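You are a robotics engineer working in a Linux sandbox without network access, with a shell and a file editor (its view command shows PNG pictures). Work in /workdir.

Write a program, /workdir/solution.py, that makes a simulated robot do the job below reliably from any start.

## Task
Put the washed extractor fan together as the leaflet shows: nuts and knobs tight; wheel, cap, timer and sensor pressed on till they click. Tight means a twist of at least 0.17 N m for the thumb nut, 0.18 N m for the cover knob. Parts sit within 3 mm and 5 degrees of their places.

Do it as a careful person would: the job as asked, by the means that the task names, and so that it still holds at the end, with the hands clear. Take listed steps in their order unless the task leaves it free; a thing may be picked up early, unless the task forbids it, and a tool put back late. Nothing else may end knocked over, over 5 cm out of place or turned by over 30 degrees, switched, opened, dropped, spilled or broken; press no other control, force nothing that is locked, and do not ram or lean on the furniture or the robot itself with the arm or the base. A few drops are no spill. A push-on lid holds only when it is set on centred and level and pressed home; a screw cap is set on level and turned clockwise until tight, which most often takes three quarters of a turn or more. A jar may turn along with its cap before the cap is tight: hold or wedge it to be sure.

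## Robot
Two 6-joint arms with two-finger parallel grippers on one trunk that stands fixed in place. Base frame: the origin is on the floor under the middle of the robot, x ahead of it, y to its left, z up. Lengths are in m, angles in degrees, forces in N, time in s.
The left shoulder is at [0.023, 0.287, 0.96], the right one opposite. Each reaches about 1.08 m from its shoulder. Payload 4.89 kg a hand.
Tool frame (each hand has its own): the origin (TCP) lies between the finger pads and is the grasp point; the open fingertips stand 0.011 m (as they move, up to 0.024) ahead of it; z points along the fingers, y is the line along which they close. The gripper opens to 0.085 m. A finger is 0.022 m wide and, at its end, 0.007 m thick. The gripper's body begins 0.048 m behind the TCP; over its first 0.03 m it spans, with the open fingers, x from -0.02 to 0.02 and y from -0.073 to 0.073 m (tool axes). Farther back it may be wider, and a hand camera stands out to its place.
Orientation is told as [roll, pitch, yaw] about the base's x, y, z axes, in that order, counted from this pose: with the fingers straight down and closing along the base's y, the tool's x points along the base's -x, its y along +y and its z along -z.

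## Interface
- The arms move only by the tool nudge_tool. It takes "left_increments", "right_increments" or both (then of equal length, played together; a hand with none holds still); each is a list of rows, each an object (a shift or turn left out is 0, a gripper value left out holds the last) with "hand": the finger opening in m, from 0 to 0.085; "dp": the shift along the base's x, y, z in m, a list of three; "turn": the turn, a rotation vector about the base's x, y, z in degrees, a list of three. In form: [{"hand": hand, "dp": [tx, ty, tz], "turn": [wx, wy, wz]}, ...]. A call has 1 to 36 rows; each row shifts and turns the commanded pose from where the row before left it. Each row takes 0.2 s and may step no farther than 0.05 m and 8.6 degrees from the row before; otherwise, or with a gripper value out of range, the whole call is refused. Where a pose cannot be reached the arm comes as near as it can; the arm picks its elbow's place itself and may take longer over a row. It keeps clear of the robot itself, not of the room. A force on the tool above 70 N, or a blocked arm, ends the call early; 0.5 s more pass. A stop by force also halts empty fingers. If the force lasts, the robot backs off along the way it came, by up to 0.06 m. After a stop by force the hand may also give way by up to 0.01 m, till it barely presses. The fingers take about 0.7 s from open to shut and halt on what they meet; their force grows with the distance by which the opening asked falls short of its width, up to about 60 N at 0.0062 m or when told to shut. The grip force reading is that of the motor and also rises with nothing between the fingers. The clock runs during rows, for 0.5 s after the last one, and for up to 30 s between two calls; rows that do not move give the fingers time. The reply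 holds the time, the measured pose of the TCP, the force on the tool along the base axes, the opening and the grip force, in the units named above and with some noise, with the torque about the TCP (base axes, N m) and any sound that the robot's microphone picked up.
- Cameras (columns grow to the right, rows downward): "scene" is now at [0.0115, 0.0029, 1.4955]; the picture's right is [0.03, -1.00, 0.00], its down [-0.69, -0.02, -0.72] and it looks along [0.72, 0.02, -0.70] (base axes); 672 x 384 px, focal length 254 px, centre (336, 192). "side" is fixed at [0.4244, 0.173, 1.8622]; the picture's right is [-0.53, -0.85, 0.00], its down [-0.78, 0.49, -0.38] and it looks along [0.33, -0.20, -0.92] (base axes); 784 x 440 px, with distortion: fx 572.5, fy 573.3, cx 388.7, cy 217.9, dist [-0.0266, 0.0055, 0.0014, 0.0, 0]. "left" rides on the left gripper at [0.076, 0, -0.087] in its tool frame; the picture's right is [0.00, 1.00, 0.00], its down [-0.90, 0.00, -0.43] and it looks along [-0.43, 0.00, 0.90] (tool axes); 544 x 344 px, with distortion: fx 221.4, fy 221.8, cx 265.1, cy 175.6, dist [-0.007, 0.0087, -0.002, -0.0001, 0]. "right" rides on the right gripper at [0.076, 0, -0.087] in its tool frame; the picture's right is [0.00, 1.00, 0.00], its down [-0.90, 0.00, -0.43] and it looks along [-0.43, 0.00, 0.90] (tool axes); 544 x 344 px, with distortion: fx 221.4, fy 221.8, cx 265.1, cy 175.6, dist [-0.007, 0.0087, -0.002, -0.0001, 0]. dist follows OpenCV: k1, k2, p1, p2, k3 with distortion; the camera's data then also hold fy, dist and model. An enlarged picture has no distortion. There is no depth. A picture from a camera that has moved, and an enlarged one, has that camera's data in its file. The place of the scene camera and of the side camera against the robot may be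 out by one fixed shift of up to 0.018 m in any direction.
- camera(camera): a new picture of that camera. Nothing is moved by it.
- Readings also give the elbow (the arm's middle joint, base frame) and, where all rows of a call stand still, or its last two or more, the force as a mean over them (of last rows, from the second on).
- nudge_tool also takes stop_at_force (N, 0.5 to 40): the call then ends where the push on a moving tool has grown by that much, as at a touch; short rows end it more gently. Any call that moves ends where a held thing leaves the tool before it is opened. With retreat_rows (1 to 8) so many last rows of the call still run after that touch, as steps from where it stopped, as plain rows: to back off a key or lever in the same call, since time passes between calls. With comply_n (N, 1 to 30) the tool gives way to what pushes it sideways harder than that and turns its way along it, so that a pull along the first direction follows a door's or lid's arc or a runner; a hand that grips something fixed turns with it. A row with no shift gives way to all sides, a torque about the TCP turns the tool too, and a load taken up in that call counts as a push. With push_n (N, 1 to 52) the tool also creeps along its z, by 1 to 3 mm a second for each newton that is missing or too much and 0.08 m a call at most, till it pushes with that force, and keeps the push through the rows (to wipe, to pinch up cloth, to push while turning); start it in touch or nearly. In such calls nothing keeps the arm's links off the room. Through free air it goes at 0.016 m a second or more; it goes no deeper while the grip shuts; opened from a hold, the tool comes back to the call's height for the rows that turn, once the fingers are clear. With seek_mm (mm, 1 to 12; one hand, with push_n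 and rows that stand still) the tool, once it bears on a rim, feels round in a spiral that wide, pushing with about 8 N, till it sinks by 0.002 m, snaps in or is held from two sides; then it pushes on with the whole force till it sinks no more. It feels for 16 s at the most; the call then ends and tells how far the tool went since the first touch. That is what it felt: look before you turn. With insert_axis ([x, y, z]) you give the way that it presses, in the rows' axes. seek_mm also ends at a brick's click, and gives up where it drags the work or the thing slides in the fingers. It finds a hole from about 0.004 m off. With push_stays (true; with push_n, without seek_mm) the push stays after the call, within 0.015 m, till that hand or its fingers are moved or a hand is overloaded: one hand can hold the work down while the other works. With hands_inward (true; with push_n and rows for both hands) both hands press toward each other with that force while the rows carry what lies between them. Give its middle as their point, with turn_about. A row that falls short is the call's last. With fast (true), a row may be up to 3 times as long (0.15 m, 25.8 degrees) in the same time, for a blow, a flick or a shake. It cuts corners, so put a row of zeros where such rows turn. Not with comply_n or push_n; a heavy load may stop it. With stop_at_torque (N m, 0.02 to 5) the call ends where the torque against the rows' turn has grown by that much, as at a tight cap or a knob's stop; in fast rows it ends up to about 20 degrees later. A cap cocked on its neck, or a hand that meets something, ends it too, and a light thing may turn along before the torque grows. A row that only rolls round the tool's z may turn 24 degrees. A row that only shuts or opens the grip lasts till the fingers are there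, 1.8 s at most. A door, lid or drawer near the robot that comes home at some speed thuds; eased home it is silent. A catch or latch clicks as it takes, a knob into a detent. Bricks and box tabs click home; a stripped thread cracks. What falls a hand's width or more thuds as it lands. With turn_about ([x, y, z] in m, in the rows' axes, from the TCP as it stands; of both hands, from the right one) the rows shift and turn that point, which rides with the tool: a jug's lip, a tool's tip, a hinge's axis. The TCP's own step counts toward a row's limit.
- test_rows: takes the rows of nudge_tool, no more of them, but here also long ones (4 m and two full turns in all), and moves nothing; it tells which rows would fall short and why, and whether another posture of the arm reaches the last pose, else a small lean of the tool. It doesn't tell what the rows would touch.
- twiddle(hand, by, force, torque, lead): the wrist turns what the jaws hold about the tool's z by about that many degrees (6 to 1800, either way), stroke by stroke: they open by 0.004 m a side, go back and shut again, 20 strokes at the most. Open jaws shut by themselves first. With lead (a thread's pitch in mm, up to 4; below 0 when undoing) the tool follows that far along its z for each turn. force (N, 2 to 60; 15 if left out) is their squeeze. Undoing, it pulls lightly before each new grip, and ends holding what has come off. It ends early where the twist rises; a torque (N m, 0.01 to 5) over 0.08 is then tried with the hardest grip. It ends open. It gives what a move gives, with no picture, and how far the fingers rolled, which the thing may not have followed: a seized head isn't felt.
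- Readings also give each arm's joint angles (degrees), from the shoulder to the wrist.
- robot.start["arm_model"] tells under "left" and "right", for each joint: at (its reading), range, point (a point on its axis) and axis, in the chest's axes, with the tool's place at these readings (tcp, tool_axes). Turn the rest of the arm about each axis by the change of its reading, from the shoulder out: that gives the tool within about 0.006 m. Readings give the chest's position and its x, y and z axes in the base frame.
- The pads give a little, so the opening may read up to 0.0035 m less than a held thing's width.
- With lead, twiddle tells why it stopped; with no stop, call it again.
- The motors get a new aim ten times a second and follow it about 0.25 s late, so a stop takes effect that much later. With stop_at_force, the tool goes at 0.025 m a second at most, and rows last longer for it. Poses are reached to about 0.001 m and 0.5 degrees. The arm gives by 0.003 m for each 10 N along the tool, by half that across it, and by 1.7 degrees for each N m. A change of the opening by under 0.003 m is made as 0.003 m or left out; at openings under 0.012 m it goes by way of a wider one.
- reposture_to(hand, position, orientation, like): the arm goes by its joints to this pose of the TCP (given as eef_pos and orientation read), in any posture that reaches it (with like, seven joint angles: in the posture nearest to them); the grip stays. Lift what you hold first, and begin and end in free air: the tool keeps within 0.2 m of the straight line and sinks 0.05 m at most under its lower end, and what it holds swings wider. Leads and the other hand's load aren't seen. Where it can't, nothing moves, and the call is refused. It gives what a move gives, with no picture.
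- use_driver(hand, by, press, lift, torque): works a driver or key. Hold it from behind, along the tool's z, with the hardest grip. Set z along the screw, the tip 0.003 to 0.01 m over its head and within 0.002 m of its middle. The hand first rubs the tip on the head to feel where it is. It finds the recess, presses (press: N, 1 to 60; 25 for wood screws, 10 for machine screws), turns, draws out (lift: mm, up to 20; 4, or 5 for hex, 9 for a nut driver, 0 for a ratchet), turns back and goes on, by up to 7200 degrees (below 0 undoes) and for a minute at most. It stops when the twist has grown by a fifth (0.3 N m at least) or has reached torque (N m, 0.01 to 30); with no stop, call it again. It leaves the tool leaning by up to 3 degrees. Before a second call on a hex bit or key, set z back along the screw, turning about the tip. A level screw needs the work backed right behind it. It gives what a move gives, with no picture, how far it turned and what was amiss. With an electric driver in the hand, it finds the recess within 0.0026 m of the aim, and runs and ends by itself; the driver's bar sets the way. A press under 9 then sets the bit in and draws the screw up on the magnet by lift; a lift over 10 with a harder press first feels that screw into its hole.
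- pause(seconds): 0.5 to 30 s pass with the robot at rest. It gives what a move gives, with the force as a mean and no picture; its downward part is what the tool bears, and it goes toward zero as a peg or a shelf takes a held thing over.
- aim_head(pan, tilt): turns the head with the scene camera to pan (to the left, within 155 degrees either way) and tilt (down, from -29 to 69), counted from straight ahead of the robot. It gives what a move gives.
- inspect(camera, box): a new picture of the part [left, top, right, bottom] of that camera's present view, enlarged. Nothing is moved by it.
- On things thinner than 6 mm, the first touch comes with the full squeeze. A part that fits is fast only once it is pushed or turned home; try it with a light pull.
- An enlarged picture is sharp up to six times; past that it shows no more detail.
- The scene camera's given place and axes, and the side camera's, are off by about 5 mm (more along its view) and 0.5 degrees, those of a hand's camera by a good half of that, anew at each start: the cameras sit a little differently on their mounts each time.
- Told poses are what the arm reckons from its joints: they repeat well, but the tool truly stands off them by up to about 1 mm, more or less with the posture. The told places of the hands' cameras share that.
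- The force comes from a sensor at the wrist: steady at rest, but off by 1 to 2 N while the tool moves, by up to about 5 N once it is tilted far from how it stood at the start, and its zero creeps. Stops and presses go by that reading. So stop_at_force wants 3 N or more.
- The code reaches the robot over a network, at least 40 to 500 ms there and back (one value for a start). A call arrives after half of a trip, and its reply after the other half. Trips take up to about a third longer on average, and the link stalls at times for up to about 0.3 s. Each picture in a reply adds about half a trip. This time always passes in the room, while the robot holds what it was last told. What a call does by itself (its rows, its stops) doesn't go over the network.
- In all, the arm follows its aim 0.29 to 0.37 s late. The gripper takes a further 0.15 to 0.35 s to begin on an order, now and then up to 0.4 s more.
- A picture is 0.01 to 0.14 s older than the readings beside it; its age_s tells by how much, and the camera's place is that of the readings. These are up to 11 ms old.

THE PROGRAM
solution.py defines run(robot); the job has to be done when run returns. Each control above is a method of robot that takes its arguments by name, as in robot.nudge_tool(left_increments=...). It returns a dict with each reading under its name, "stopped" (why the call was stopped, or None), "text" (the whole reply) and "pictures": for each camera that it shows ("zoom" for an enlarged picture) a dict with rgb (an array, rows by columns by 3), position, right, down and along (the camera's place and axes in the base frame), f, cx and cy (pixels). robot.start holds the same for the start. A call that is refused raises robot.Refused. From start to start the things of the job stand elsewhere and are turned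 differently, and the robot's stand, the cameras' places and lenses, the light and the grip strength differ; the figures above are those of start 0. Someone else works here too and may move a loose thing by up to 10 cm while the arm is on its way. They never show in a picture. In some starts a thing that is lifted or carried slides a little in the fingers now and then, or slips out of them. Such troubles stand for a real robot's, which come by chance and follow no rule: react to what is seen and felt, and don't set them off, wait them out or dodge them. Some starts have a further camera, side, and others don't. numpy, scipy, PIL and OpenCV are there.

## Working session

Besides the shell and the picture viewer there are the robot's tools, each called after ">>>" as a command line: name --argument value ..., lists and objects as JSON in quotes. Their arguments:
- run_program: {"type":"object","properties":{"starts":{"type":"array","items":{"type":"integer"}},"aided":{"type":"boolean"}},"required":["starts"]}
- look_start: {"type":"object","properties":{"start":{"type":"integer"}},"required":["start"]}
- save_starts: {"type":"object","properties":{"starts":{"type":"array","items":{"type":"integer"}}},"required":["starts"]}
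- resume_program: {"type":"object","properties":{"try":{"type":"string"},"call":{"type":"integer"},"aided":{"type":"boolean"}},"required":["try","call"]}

Start 0 reads:
clock: 0.0
left_eef_pos: [0.5407, 0.1483, 1.0866]
left_orientation: [0.0, 0.0, 0.0]
left_force: [0.0, 0.0, 0.0]
left_wrist_torque: [0.0, 0.0, 0.0]
left_finger_gap: 0.0851
left_gripper_force: 0.0
left_joint angles: [15.4, 6.4, 0.0, 91.5, 97.9, 90.0, 15.5]
left_elbow: [0.104, 0.4009, 1.3821]
right_eef_pos: [0.5844, -0.2711, 1.0842]
right_orientation: [0.0, 0.0, 0.0]
right_force: [0.0, 0.0, 0.0]
right_wrist_torque: [0.0, 0.0, 0.0]
right_finger_gap: 0.0851
right_gripper_force: 0.0
right_joint angles: [1.6, 5.4, 0.0, 92.9, 98.4, 90.0, 1.7]
right_elbow: [0.1, -0.4119, 1.383]
chest position: [-0.0, 0.0, 0.9599]
chest axes: [[1.0, 0.0, 0.0], [0.0, 1.0, 0.0], [0.0, 0.0, 1.0]]
head pan, tilt: [1.8, 44.0]
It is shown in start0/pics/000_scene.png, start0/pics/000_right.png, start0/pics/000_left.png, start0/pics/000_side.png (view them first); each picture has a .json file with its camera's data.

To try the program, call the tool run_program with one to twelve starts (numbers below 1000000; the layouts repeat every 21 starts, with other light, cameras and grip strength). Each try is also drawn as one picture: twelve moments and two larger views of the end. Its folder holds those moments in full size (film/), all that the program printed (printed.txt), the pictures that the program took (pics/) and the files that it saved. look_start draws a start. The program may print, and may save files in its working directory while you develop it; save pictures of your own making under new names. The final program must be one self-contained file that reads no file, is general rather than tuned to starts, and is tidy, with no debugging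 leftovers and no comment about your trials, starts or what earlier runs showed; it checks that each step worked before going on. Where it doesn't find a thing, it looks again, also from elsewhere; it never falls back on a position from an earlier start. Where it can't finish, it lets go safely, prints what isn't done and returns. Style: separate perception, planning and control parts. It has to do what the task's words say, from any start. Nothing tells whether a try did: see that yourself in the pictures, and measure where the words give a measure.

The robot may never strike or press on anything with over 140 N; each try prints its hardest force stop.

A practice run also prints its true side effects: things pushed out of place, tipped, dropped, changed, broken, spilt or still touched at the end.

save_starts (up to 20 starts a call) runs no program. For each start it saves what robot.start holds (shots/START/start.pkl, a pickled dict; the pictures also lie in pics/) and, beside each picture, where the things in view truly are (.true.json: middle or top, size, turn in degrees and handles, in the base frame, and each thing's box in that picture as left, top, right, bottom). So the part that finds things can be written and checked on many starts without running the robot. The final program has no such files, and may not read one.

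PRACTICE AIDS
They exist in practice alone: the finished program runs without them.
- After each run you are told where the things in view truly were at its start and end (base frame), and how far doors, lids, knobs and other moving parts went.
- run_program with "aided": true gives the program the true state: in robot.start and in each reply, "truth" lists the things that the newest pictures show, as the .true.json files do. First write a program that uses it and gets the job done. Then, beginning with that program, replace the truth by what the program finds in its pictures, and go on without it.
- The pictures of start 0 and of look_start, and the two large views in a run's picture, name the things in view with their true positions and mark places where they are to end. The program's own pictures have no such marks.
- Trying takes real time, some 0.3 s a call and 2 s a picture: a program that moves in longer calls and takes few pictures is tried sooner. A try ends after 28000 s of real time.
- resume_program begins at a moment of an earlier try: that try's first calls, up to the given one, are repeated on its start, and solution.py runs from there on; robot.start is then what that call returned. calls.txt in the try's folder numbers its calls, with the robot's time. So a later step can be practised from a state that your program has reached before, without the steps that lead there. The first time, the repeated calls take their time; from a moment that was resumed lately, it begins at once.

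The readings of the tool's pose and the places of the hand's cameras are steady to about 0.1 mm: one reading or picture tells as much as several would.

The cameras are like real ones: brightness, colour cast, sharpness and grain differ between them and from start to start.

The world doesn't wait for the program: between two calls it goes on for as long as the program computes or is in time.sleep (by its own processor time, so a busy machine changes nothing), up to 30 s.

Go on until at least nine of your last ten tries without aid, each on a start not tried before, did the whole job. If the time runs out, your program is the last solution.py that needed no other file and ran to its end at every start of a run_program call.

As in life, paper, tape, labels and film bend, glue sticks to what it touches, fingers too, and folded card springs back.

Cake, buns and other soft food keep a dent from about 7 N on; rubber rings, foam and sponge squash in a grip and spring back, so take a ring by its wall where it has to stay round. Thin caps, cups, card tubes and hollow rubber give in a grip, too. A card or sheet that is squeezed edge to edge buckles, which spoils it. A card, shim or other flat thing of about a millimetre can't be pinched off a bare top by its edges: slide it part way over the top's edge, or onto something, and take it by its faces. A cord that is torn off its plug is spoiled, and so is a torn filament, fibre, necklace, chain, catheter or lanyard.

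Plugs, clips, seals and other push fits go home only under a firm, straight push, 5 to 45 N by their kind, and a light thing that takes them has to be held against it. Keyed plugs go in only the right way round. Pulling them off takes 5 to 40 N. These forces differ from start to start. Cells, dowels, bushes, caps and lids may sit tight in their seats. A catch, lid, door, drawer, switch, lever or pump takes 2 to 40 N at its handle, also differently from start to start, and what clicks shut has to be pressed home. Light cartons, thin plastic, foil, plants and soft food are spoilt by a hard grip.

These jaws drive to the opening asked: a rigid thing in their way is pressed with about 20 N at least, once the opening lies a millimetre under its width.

```bash
cd /workdir; ls -laR . | head -60; cat start0/pics/*.json; nproc; free -g
```

```text
.:
total 16
drwxr-xr-x  4 agent agent 4096 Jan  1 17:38 .
drwxr-xr-x 22 root  root  4096 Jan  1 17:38 ..
drwxr-xr-x  2 agent agent 4096 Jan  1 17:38 pics
drwxr-xr-x  3 agent agent 4096 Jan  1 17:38 start0

./pics:
total 8
drwxr-xr-x 2 agent agent 4096 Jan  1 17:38 .
drwxr-xr-x 4 agent agent 4096 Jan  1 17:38 ..

./start0:
total 12
drwxr-xr-x 3 agent agent 4096 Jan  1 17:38 .
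drwxr-xr-x 4 agent agent 4096 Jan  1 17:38 ..
drwxr-xr-x 2 agent agent 4096 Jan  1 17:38 pics

./start0/pics:
total 1384
drwxr-xr-x 2 agent agent   4096 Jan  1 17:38 .
drwxr-xr-x 3 agent agent   4096 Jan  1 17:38 ..
-rw-r--r-- 1 agent agent    274 Jan  1  1970 000_left.json
-rw-r--r-- 1 agent agent 262351 Jan  1  1970 000_left.png
-rw-r--r-- 1 agent agent    275 Jan  1  1970 000_right.json
-rw-r--r-- 1 agent agent 256534 Jan  1  1970 000_right.png
-rw-r--r-- 1 agent agent    197 Jan  1  1970 000_scene.json
-rw-r--r-- 1 agent agent 414875 Jan  1  1970 000_scene.png
-rw-r--r-- 1 agent agent    271 Jan  1  1970 000_side.json
-rw-r--r-- 1 agent agent 446859 Jan  1  1970 000_side.png
{"position": [0.4639, 0.1494, 1.1745], "right": [-0.0001, 1.0, -0.001], "down": [0.9028, 0.0005, 0.4301], "along": [0.4301, -0.0009, -0.9028], "f": 221.4, "cx": 265.1, "cy": 175.6, "fy": 221.8, "dist": [-0.007, 0.0087, -0.002, -0.0001, 0], "model": "radial", "age_s": 0.034}{"position": [0.5074, -0.2712, 1.1708], "right": [0.001, 1.0, -0.0003], "down": [0.9026, -0.0007, 0.4304], "along": [0.4304, -0.0008, -0.9026], "f": 221.4, "cx": 265.1, "cy": 175.6, "fy": 221.8, "dist": [-0.007, 0.0087, -0.002, -0.0001, 0], "model": "radial", "age_s": 0.035}{"position": [0.0115, 0.0029, 1.4955], "right": [0.0306, -0.9995, 0.0], "down": [-0.6948, -0.0212, -0.7189], "along": [0.7186, 0.022, -0.6951], "f": 254.1, "cx": 336.0, "cy": 192.0, "age_s": 0.032}{"position": [0.4244, 0.173, 1.8622], "right": [-0.5274, -0.8496, 0.0], "down": [-0.7842, 0.4868, -0.3848], "along": [0.3269, -0.203, -0.923], "f": 572.5, "cx": 388.7, "cy": 217.9, "fy": 573.3, "dist": [-0.0266, 0.0055, 0.0014, 0.0, 0], "model": "radial", "age_s": 0.113}2
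               total        used        free      shared  buff/cache   available
Mem:               3           0           3           0           0           3
Swap:              0           0           0
```

View /workdir/start0/pics/000_scene.png

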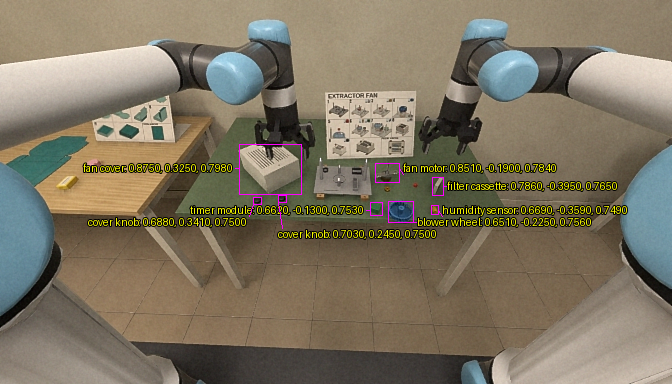

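View /workdir/start0/pics/000_right.png

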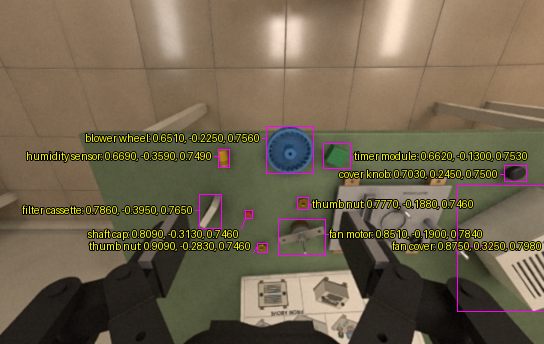

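View /workdir/start0/pics/000_left.png

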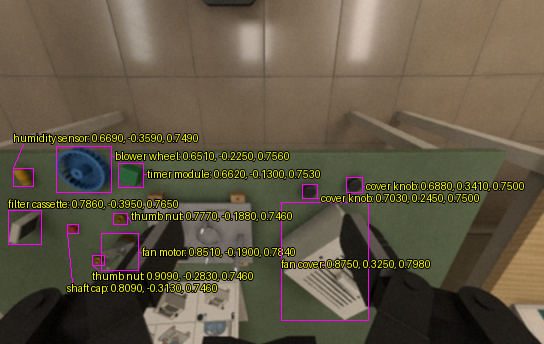

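View /workdir/start0/pics/000_side.png

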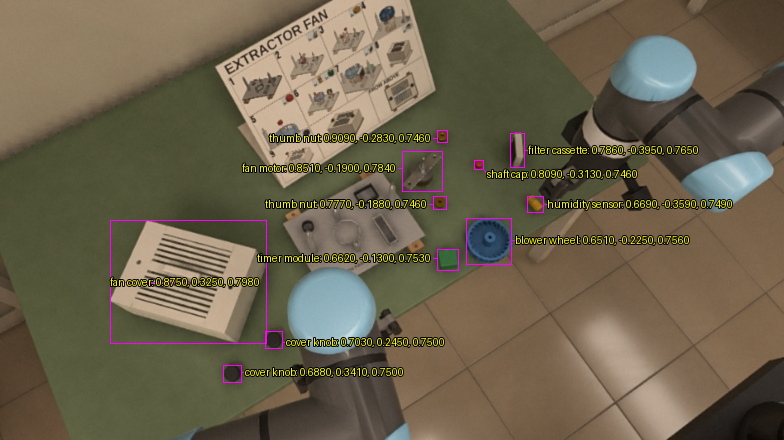

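>>> save_starts --starts '[0,1,2,3,4,5,6,7,8,9,10,11,12,13,14,15,16,17,18,19]'

```text
shots/0: start.pkl, pics/000_scene.true.json, pics/000_right.true.json, pics/000_left.true.json, pics/000_side.true.json
shots/1: start.pkl, pics/000_scene.true.json, pics/000_right.true.json, pics/000_left.true.json, pics/000_side.true.json
shots/2: start.pkl, pics/000_scene.true.json, pics/000_right.true.json, pics/000_left.true.json, pics/000_side.true.json
shots/3: start.pkl, pics/000_scene.true.json, pics/000_right.true.json, pics/000_left.true.json, pics/000_side.true.json
shots/4: start.pkl, pics/000_scene.true.json, pics/000_right.true.json, pics/000_left.true.json, pics/000_side.true.json
shots/5: start.pkl, pics/000_scene.true.json, pics/000_right.true.json, pics/000_left.true.json, pics/000_side.true.json
shots/6: start.pkl, pics/000_scene.true.json, pics/000_right.true.json, pics/000_left.true.json, pics/000_side.true.json
shots/7: start.pkl, pics/000_scene.true.json, pics/000_right.true.json, pics/000_left.true.json, pics/000_side.true.json
shots/8: start.pkl, pics/000_scene.true.json, pics/000_right.true.json, pics/000_left.true.json, pics/000_side.true.json
shots/9: start.pkl, pics/000_scene.true.json, pics/000_right.true.json, pics/000_left.true.json, pics/000_side.true.json
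shots/10: start.pkl, pics/000_scene.true.json, pics/000_right.true.json, pics/000_left.true.json, pics/000_side.true.json
shots/11: start.pkl, pics/000_scene.true.json, pics/000_right.true.json, pics/000_left.true.json, pics/000_side.true.json
shots/12: start.pkl, pics/000_scene.true.json, pics/000_right.true.json, pics/000_left.true.json, pics/000_side.true.json
shots/13: start.pkl, pics/000_scene.true.json, pics/000_right.true.json, pics/000_left.true.json, pics/000_side.true.json
shots/14: start.pkl, pics/000_scene.true.json, pics/000_right.true.json, pics/000_left.true.json, pics/000_side.true.json
shots/15: start.pkl, pics/000_scene.true.json, pics/000_right.true.json, pics/000_left.true.json, pics/000_side.true.json
shots/16: start.pkl, pics/000_scene.true.json, pics/000_right.true.json, pics/000_left.true.json, pics/000_side.true.json
shots/17: start.pkl, pics/000_scene.true.json, pics/000_right.true.json, pics/000_left.true.json, pics/000_side.true.json
shots/18: start.pkl, pics/000_scene.true.json, pics/000_right.true.json, pics/000_left.true.json, pics/000_side.true.json
shots/19: start.pkl, pics/000_scene.true.json, pics/000_right.true.json, pics/000_left.true.json, pics/000_side.true.json
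```

```bash
cd /workdir; ls -R shots | head -40; python3 -c "import cv2, scipy, numpy; print(cv2.__version__, scipy.__version__, numpy.__version__)"; python3 --version; pip list 2>/dev/null
```

```text
shots:
0
1
10
11
12
13
14
15
16
17
18
19
2
3
4
5
6
7
8
9

shots/0:
pics
start.pkl

shots/0/pics:
000_left.json
000_left.png
000_left.true.json
000_right.json
000_right.png
000_right.true.json
000_scene.json
000_scene.png
000_scene.true.json
000_side.json
000_side.png
000_side.true.json

4.12.0 1.16.1 2.3.5
Python 3.13.15
```

```bash
cd /workdir; cat shots/0/pics/000_side.true.json; echo; python3 -c "
import pickle
d=pickle.load(open('shots/0/start.pkl','rb'))
for k,v in d.items():
    if k=='pictures':
        for c,p in v.items(): print(c,{a:(b if a!='rgb' else b.shape) for a,b in p.items()})
    else: print(repr(k),':',v)
"
```

```text
{"time_s": 0.0, "things": [{"name": "fan motor", "centre": [0.851, -0.19, 0.784], "size": [0.048, 0.106, 0.088], "yaw": -162.0, "tilt": 0, "foot_top_z": [0.74, 0.828], "box": [402, 151, 442, 191]}, {"name": "filter cassette", "centre": [0.786, -0.395, 0.765], "size": [0.014, 0.06, 0.05], "yaw": -123.0, "tilt": 0, "foot_top_z": [0.74, 0.79], "box": [510, 133, 524, 167]}, {"name": "fan cover", "centre": [0.875, 0.325, 0.798], "size": [0.224, 0.164, 0.117], "yaw": 43.0, "tilt": 0, "foot_top_z": [0.74, 0.857], "box": [110, 220, 266, 343]}, {"name": "thumb nut", "centre": [0.777, -0.188, 0.746], "size": [0.025, 0.025, 0.013], "yaw": 57.0, "tilt": 0, "foot_top_z": [0.74, 0.753], "box": [433, 196, 446, 209]}, {"name": "thumb nut", "centre": [0.909, -0.283, 0.746], "size": [0.025, 0.025, 0.013], "yaw": -103.0, "tilt": 0, "foot_top_z": [0.74, 0.753], "box": [437, 130, 447, 142]}, {"name": "blower wheel", "centre": [0.651, -0.225, 0.756], "size":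 [0.092, 0.092, 0.032], "yaw": 5.0, "tilt": 0, "foot_top_z": [0.74, 0.772], "box": [466, 218, 511, 264]}, {"name": "shaft cap", "centre": [0.809, -0.313, 0.746], "size": [0.018, 0.018, 0.012], "yaw": -147.0, "tilt": 0, "foot_top_z": [0.74, 0.752], "box": [474, 160, 483, 169]}, {"name": "timer module", "centre": [0.662, -0.13, 0.753], "size": [0.036, 0.026, 0.034], "yaw": 66.0, "tilt": 90, "foot_top_z": [0.74, 0.766], "box": [437, 249, 458, 270]}, {"name": "humidity sensor", "centre": [0.669, -0.359, 0.749], "size": [0.018, 0.018, 0.034], "yaw": 5.0, "tilt": 90, "foot_top_z": [0.74, 0.758], "box": [527, 196, 543, 212]}, {"name": "cover knob", "centre": [0.688, 0.341, 0.75], "size": [0.03, 0.03, 0.02], "yaw": -52.0, "tilt": 0, "foot_top_z": [0.74, 0.76], "box": [223, 365, 241, 382]}, {"name": "cover knob", "centre": [0.703, 0.245, 0.75], "size": [0.03, 0.03, 0.02], "yaw": 160.0, "tilt": 0, "foot_top_z": [0.74, 0.76], "box": [265, 331, 282, 348]}]}
'stopped' : None
'text' : clock: 0.0
left_eef_pos: [0.5407, 0.1483, 1.0866]
left_orientation: [0.0, 0.0, 0.0]
left_force: [0.0, 0.0, 0.0]
left_wrist_torque: [0.0, 0.0, 0.0]
left_finger_gap: 0.0851
left_gripper_force: 0.0
left_joint angles: [15.4, 6.4, 0.0, 91.5, 97.9, 90.0, 15.5]
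left_elbow: [0.104, 0.4009, 1.3821]
right_eef_pos: [0.5844, -0.2711, 1.0842]
right_orientation: [0.0, 0.0, 0.0]
right_force: [0.0, 0.0, 0.0]
right_wrist_torque: [0.0, 0.0, 0.0]
right_finger_gap: 0.0851
right_gripper_force: 0.0
right_joint angles: [1.6, 5.4, 0.0, 92.9, 98.4, 90.0, 1.7]
right_elbow: [0.1, -0.4119, 1.383]
chest position: [-0.0, 0.0, 0.9599]
chest axes: [[1.0, 0.0, 0.0], [0.0, 1.0, 0.0], [0.0, 0.0, 1.0]]
head pan, tilt: [1.8, 44.0]
'clock' : 0.0
'left_eef_pos' : [0.5407, 0.1483, 1.0866]
'left_orientation' : [0.0, 0.0, 0.0]
'left_force' : [0.0, 0.0, 0.0]
'left_wrist_torque' : [0.0, 0.0, 0.0]
'left_finger_gap' : 0.0851
'left_gripper_force' : 0.0
'left_joint angles' : [15.4, 6.4, 0.0, 91.5, 97.9, 90.0, 15.5]
'left_elbow' : [0.104, 0.4009, 1.3821]
'right_eef_pos' : [0.5844, -0.2711, 1.0842]
'right_orientation' : [0.0, 0.0, 0.0]
'right_force' : [0.0, 0.0, 0.0]
'right_wrist_torque' : [0.0, 0.0, 0.0]
'right_finger_gap' : 0.0851
'right_gripper_force' : 0.0
'right_joint angles' : [1.6, 5.4, 0.0, 92.9, 98.4, 90.0, 1.7]
'right_elbow' : [0.1, -0.4119, 1.383]
'chest position' : [-0.0, 0.0, 0.9599]
'chest axes' : [[1.0, 0.0, 0.0], [0.0, 1.0, 0.0], [0.0, 0.0, 1.0]]
'head pan, tilt' : [1.8, 44.0]
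scene {'position': array([0.0115, 0.0029, 1.4955]), 'right': array([ 0.0306, -0.9995,  0.    ]), 'down': array([-0.6948, -0.0212, -0.7189]), 'along': array([ 0.7186,  0.022 , -0.6951]), 'f': 254.1, 'cx': 336.0, 'cy': 192.0, 'age_s': 0.032, 'rgb': (384, 672, 3)}
right {'position': array([ 0.5074, -0.2712,  1.1708]), 'right': array([ 1.e-03,  1.e+00, -3.e-04]), 'down': array([ 9.026e-01, -7.000e-04,  4.304e-01]), 'along': array([ 4.304e-01, -8.000e-04, -9.026e-01]), 'f': 221.4, 'cx': 265.1, 'cy': 175.6, 'fy': 221.8, 'dist': array([-0.007 ,  0.0087, -0.002 , -0.0001,  0.    ]), 'model': 'radial', 'age_s': 0.035, 'rgb': (344, 544, 3)}
left {'position': array([0.4639, 0.1494, 1.1745]), 'right': array([-1.e-04,  1.e+00, -1.e-03]), 'down': array([9.028e-01, 5.000e-04, 4.301e-01]), 'along': array([ 4.301e-01, -9.000e-04, -9.028e-01]), 'f': 221.4, 'cx': 265.1, 'cy': 175.6, 'fy': 221.8, 'dist': array([-0.007 ,  0.0087, -0.002 , -0.0001,  0.    ]), 'model': 'radial', 'age_s': 0.034, 'rgb': (344, 544, 3)}
side {'position': array([0.4244, 0.173 , 1.8622]), 'right': array([-0.5274, -0.8496,  0.    ]), 'down': array([-0.7842,  0.4868, -0.3848]), 'along': array([ 0.3269, -0.203 , -0.923 ]), 'f': 572.5, 'cx': 388.7, 'cy': 217.9, 'fy': 573.3, 'dist': array([-0.0266,  0.0055,  0.0014,  0.    ,  0.    ]), 'model': 'radial', 'age_s': 0.113, 'rgb': (440, 784, 3)}
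'arm_model' : {'left': {'at': [15.43, 6.38, 0.0, 91.52, 97.94, 89.98, 15.45], 'range': [[-170.0, 170.0], [-95.0, 112.0], [0.0, 0.0], [2.0, 164.0], [-66.0, 273.0], [-170.0, 170.0], [-175.0, 175.0]], 'point': [[0.06, 0.42, 0.0], [0.0233, 0.287, 0.0], [0.0233, 0.287, 0.0], [0.1037, 0.4007, 0.4224], [0.478, 0.2974, 0.3684], [0.4442, 0.175, 0.3684], [0.5406, 0.1483, 0.2685]], 'axis': [[0.0, 0.0, -1.0], [0.2661, 0.964, 0.0], [0.0, 0.0, 0.0], [0.2661, 0.964, 0.0], [-0.2661, -0.964, 0.0], [0.964, -0.2661, 0.0005], [-0.0004, 0.0004, 1.0]], 'slides': [False, False, False, False, False, False, False], 'tcp': [0.5407, 0.1483, 0.1264], 'tool_axes': [[-1.0, -0.0004, -0.0004], [-0.0004, 1.0, -0.0004], [0.0004, -0.0004, -1.0]]}, 'right': {'at': [1.62, 5.45, 0.0, 92.9, 98.39, 89.99, 1.65], 'range': [[-170.0, 170.0], [-95.0, 112.0], [0.0, 0.0], [2.0, 164.0], [-66.0, 273.0], [-170.0, 170.0], [-175.0, 175.0]], 'point': [[0.06, -0.42, 0.0], [0.0561, -0.2821, 0.0], [0.0561, -0.2821, 0.0], [0.1001, -0.4119, 0.4231], [0.4878, -0.4009, 0.3661], [0.4842, -0.274, 0.3661], [0.5842, -0.2711, 0.2662]], 'axis': [[0.0, 0.0, 1.0], [-0.0283, 0.9996, 0.0], [0.0, 0.0, 0.0], [-0.0283, 0.9996, 0.0], [0.0283, -0.9996, 0.0], [-0.9996, -0.0283, -0.0006], [0.0006, 0.0002, -1.0]], 'slides': [False, False, False, False, False, False, False], 'tcp': [0.5843, -0.2711, 0.1242], 'tool_axes': [[-1.0, 0.0006, -0.0006], [0.0006, 1.0, 0.0002], [0.0006, 0.0002, -1.0]]}}
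```

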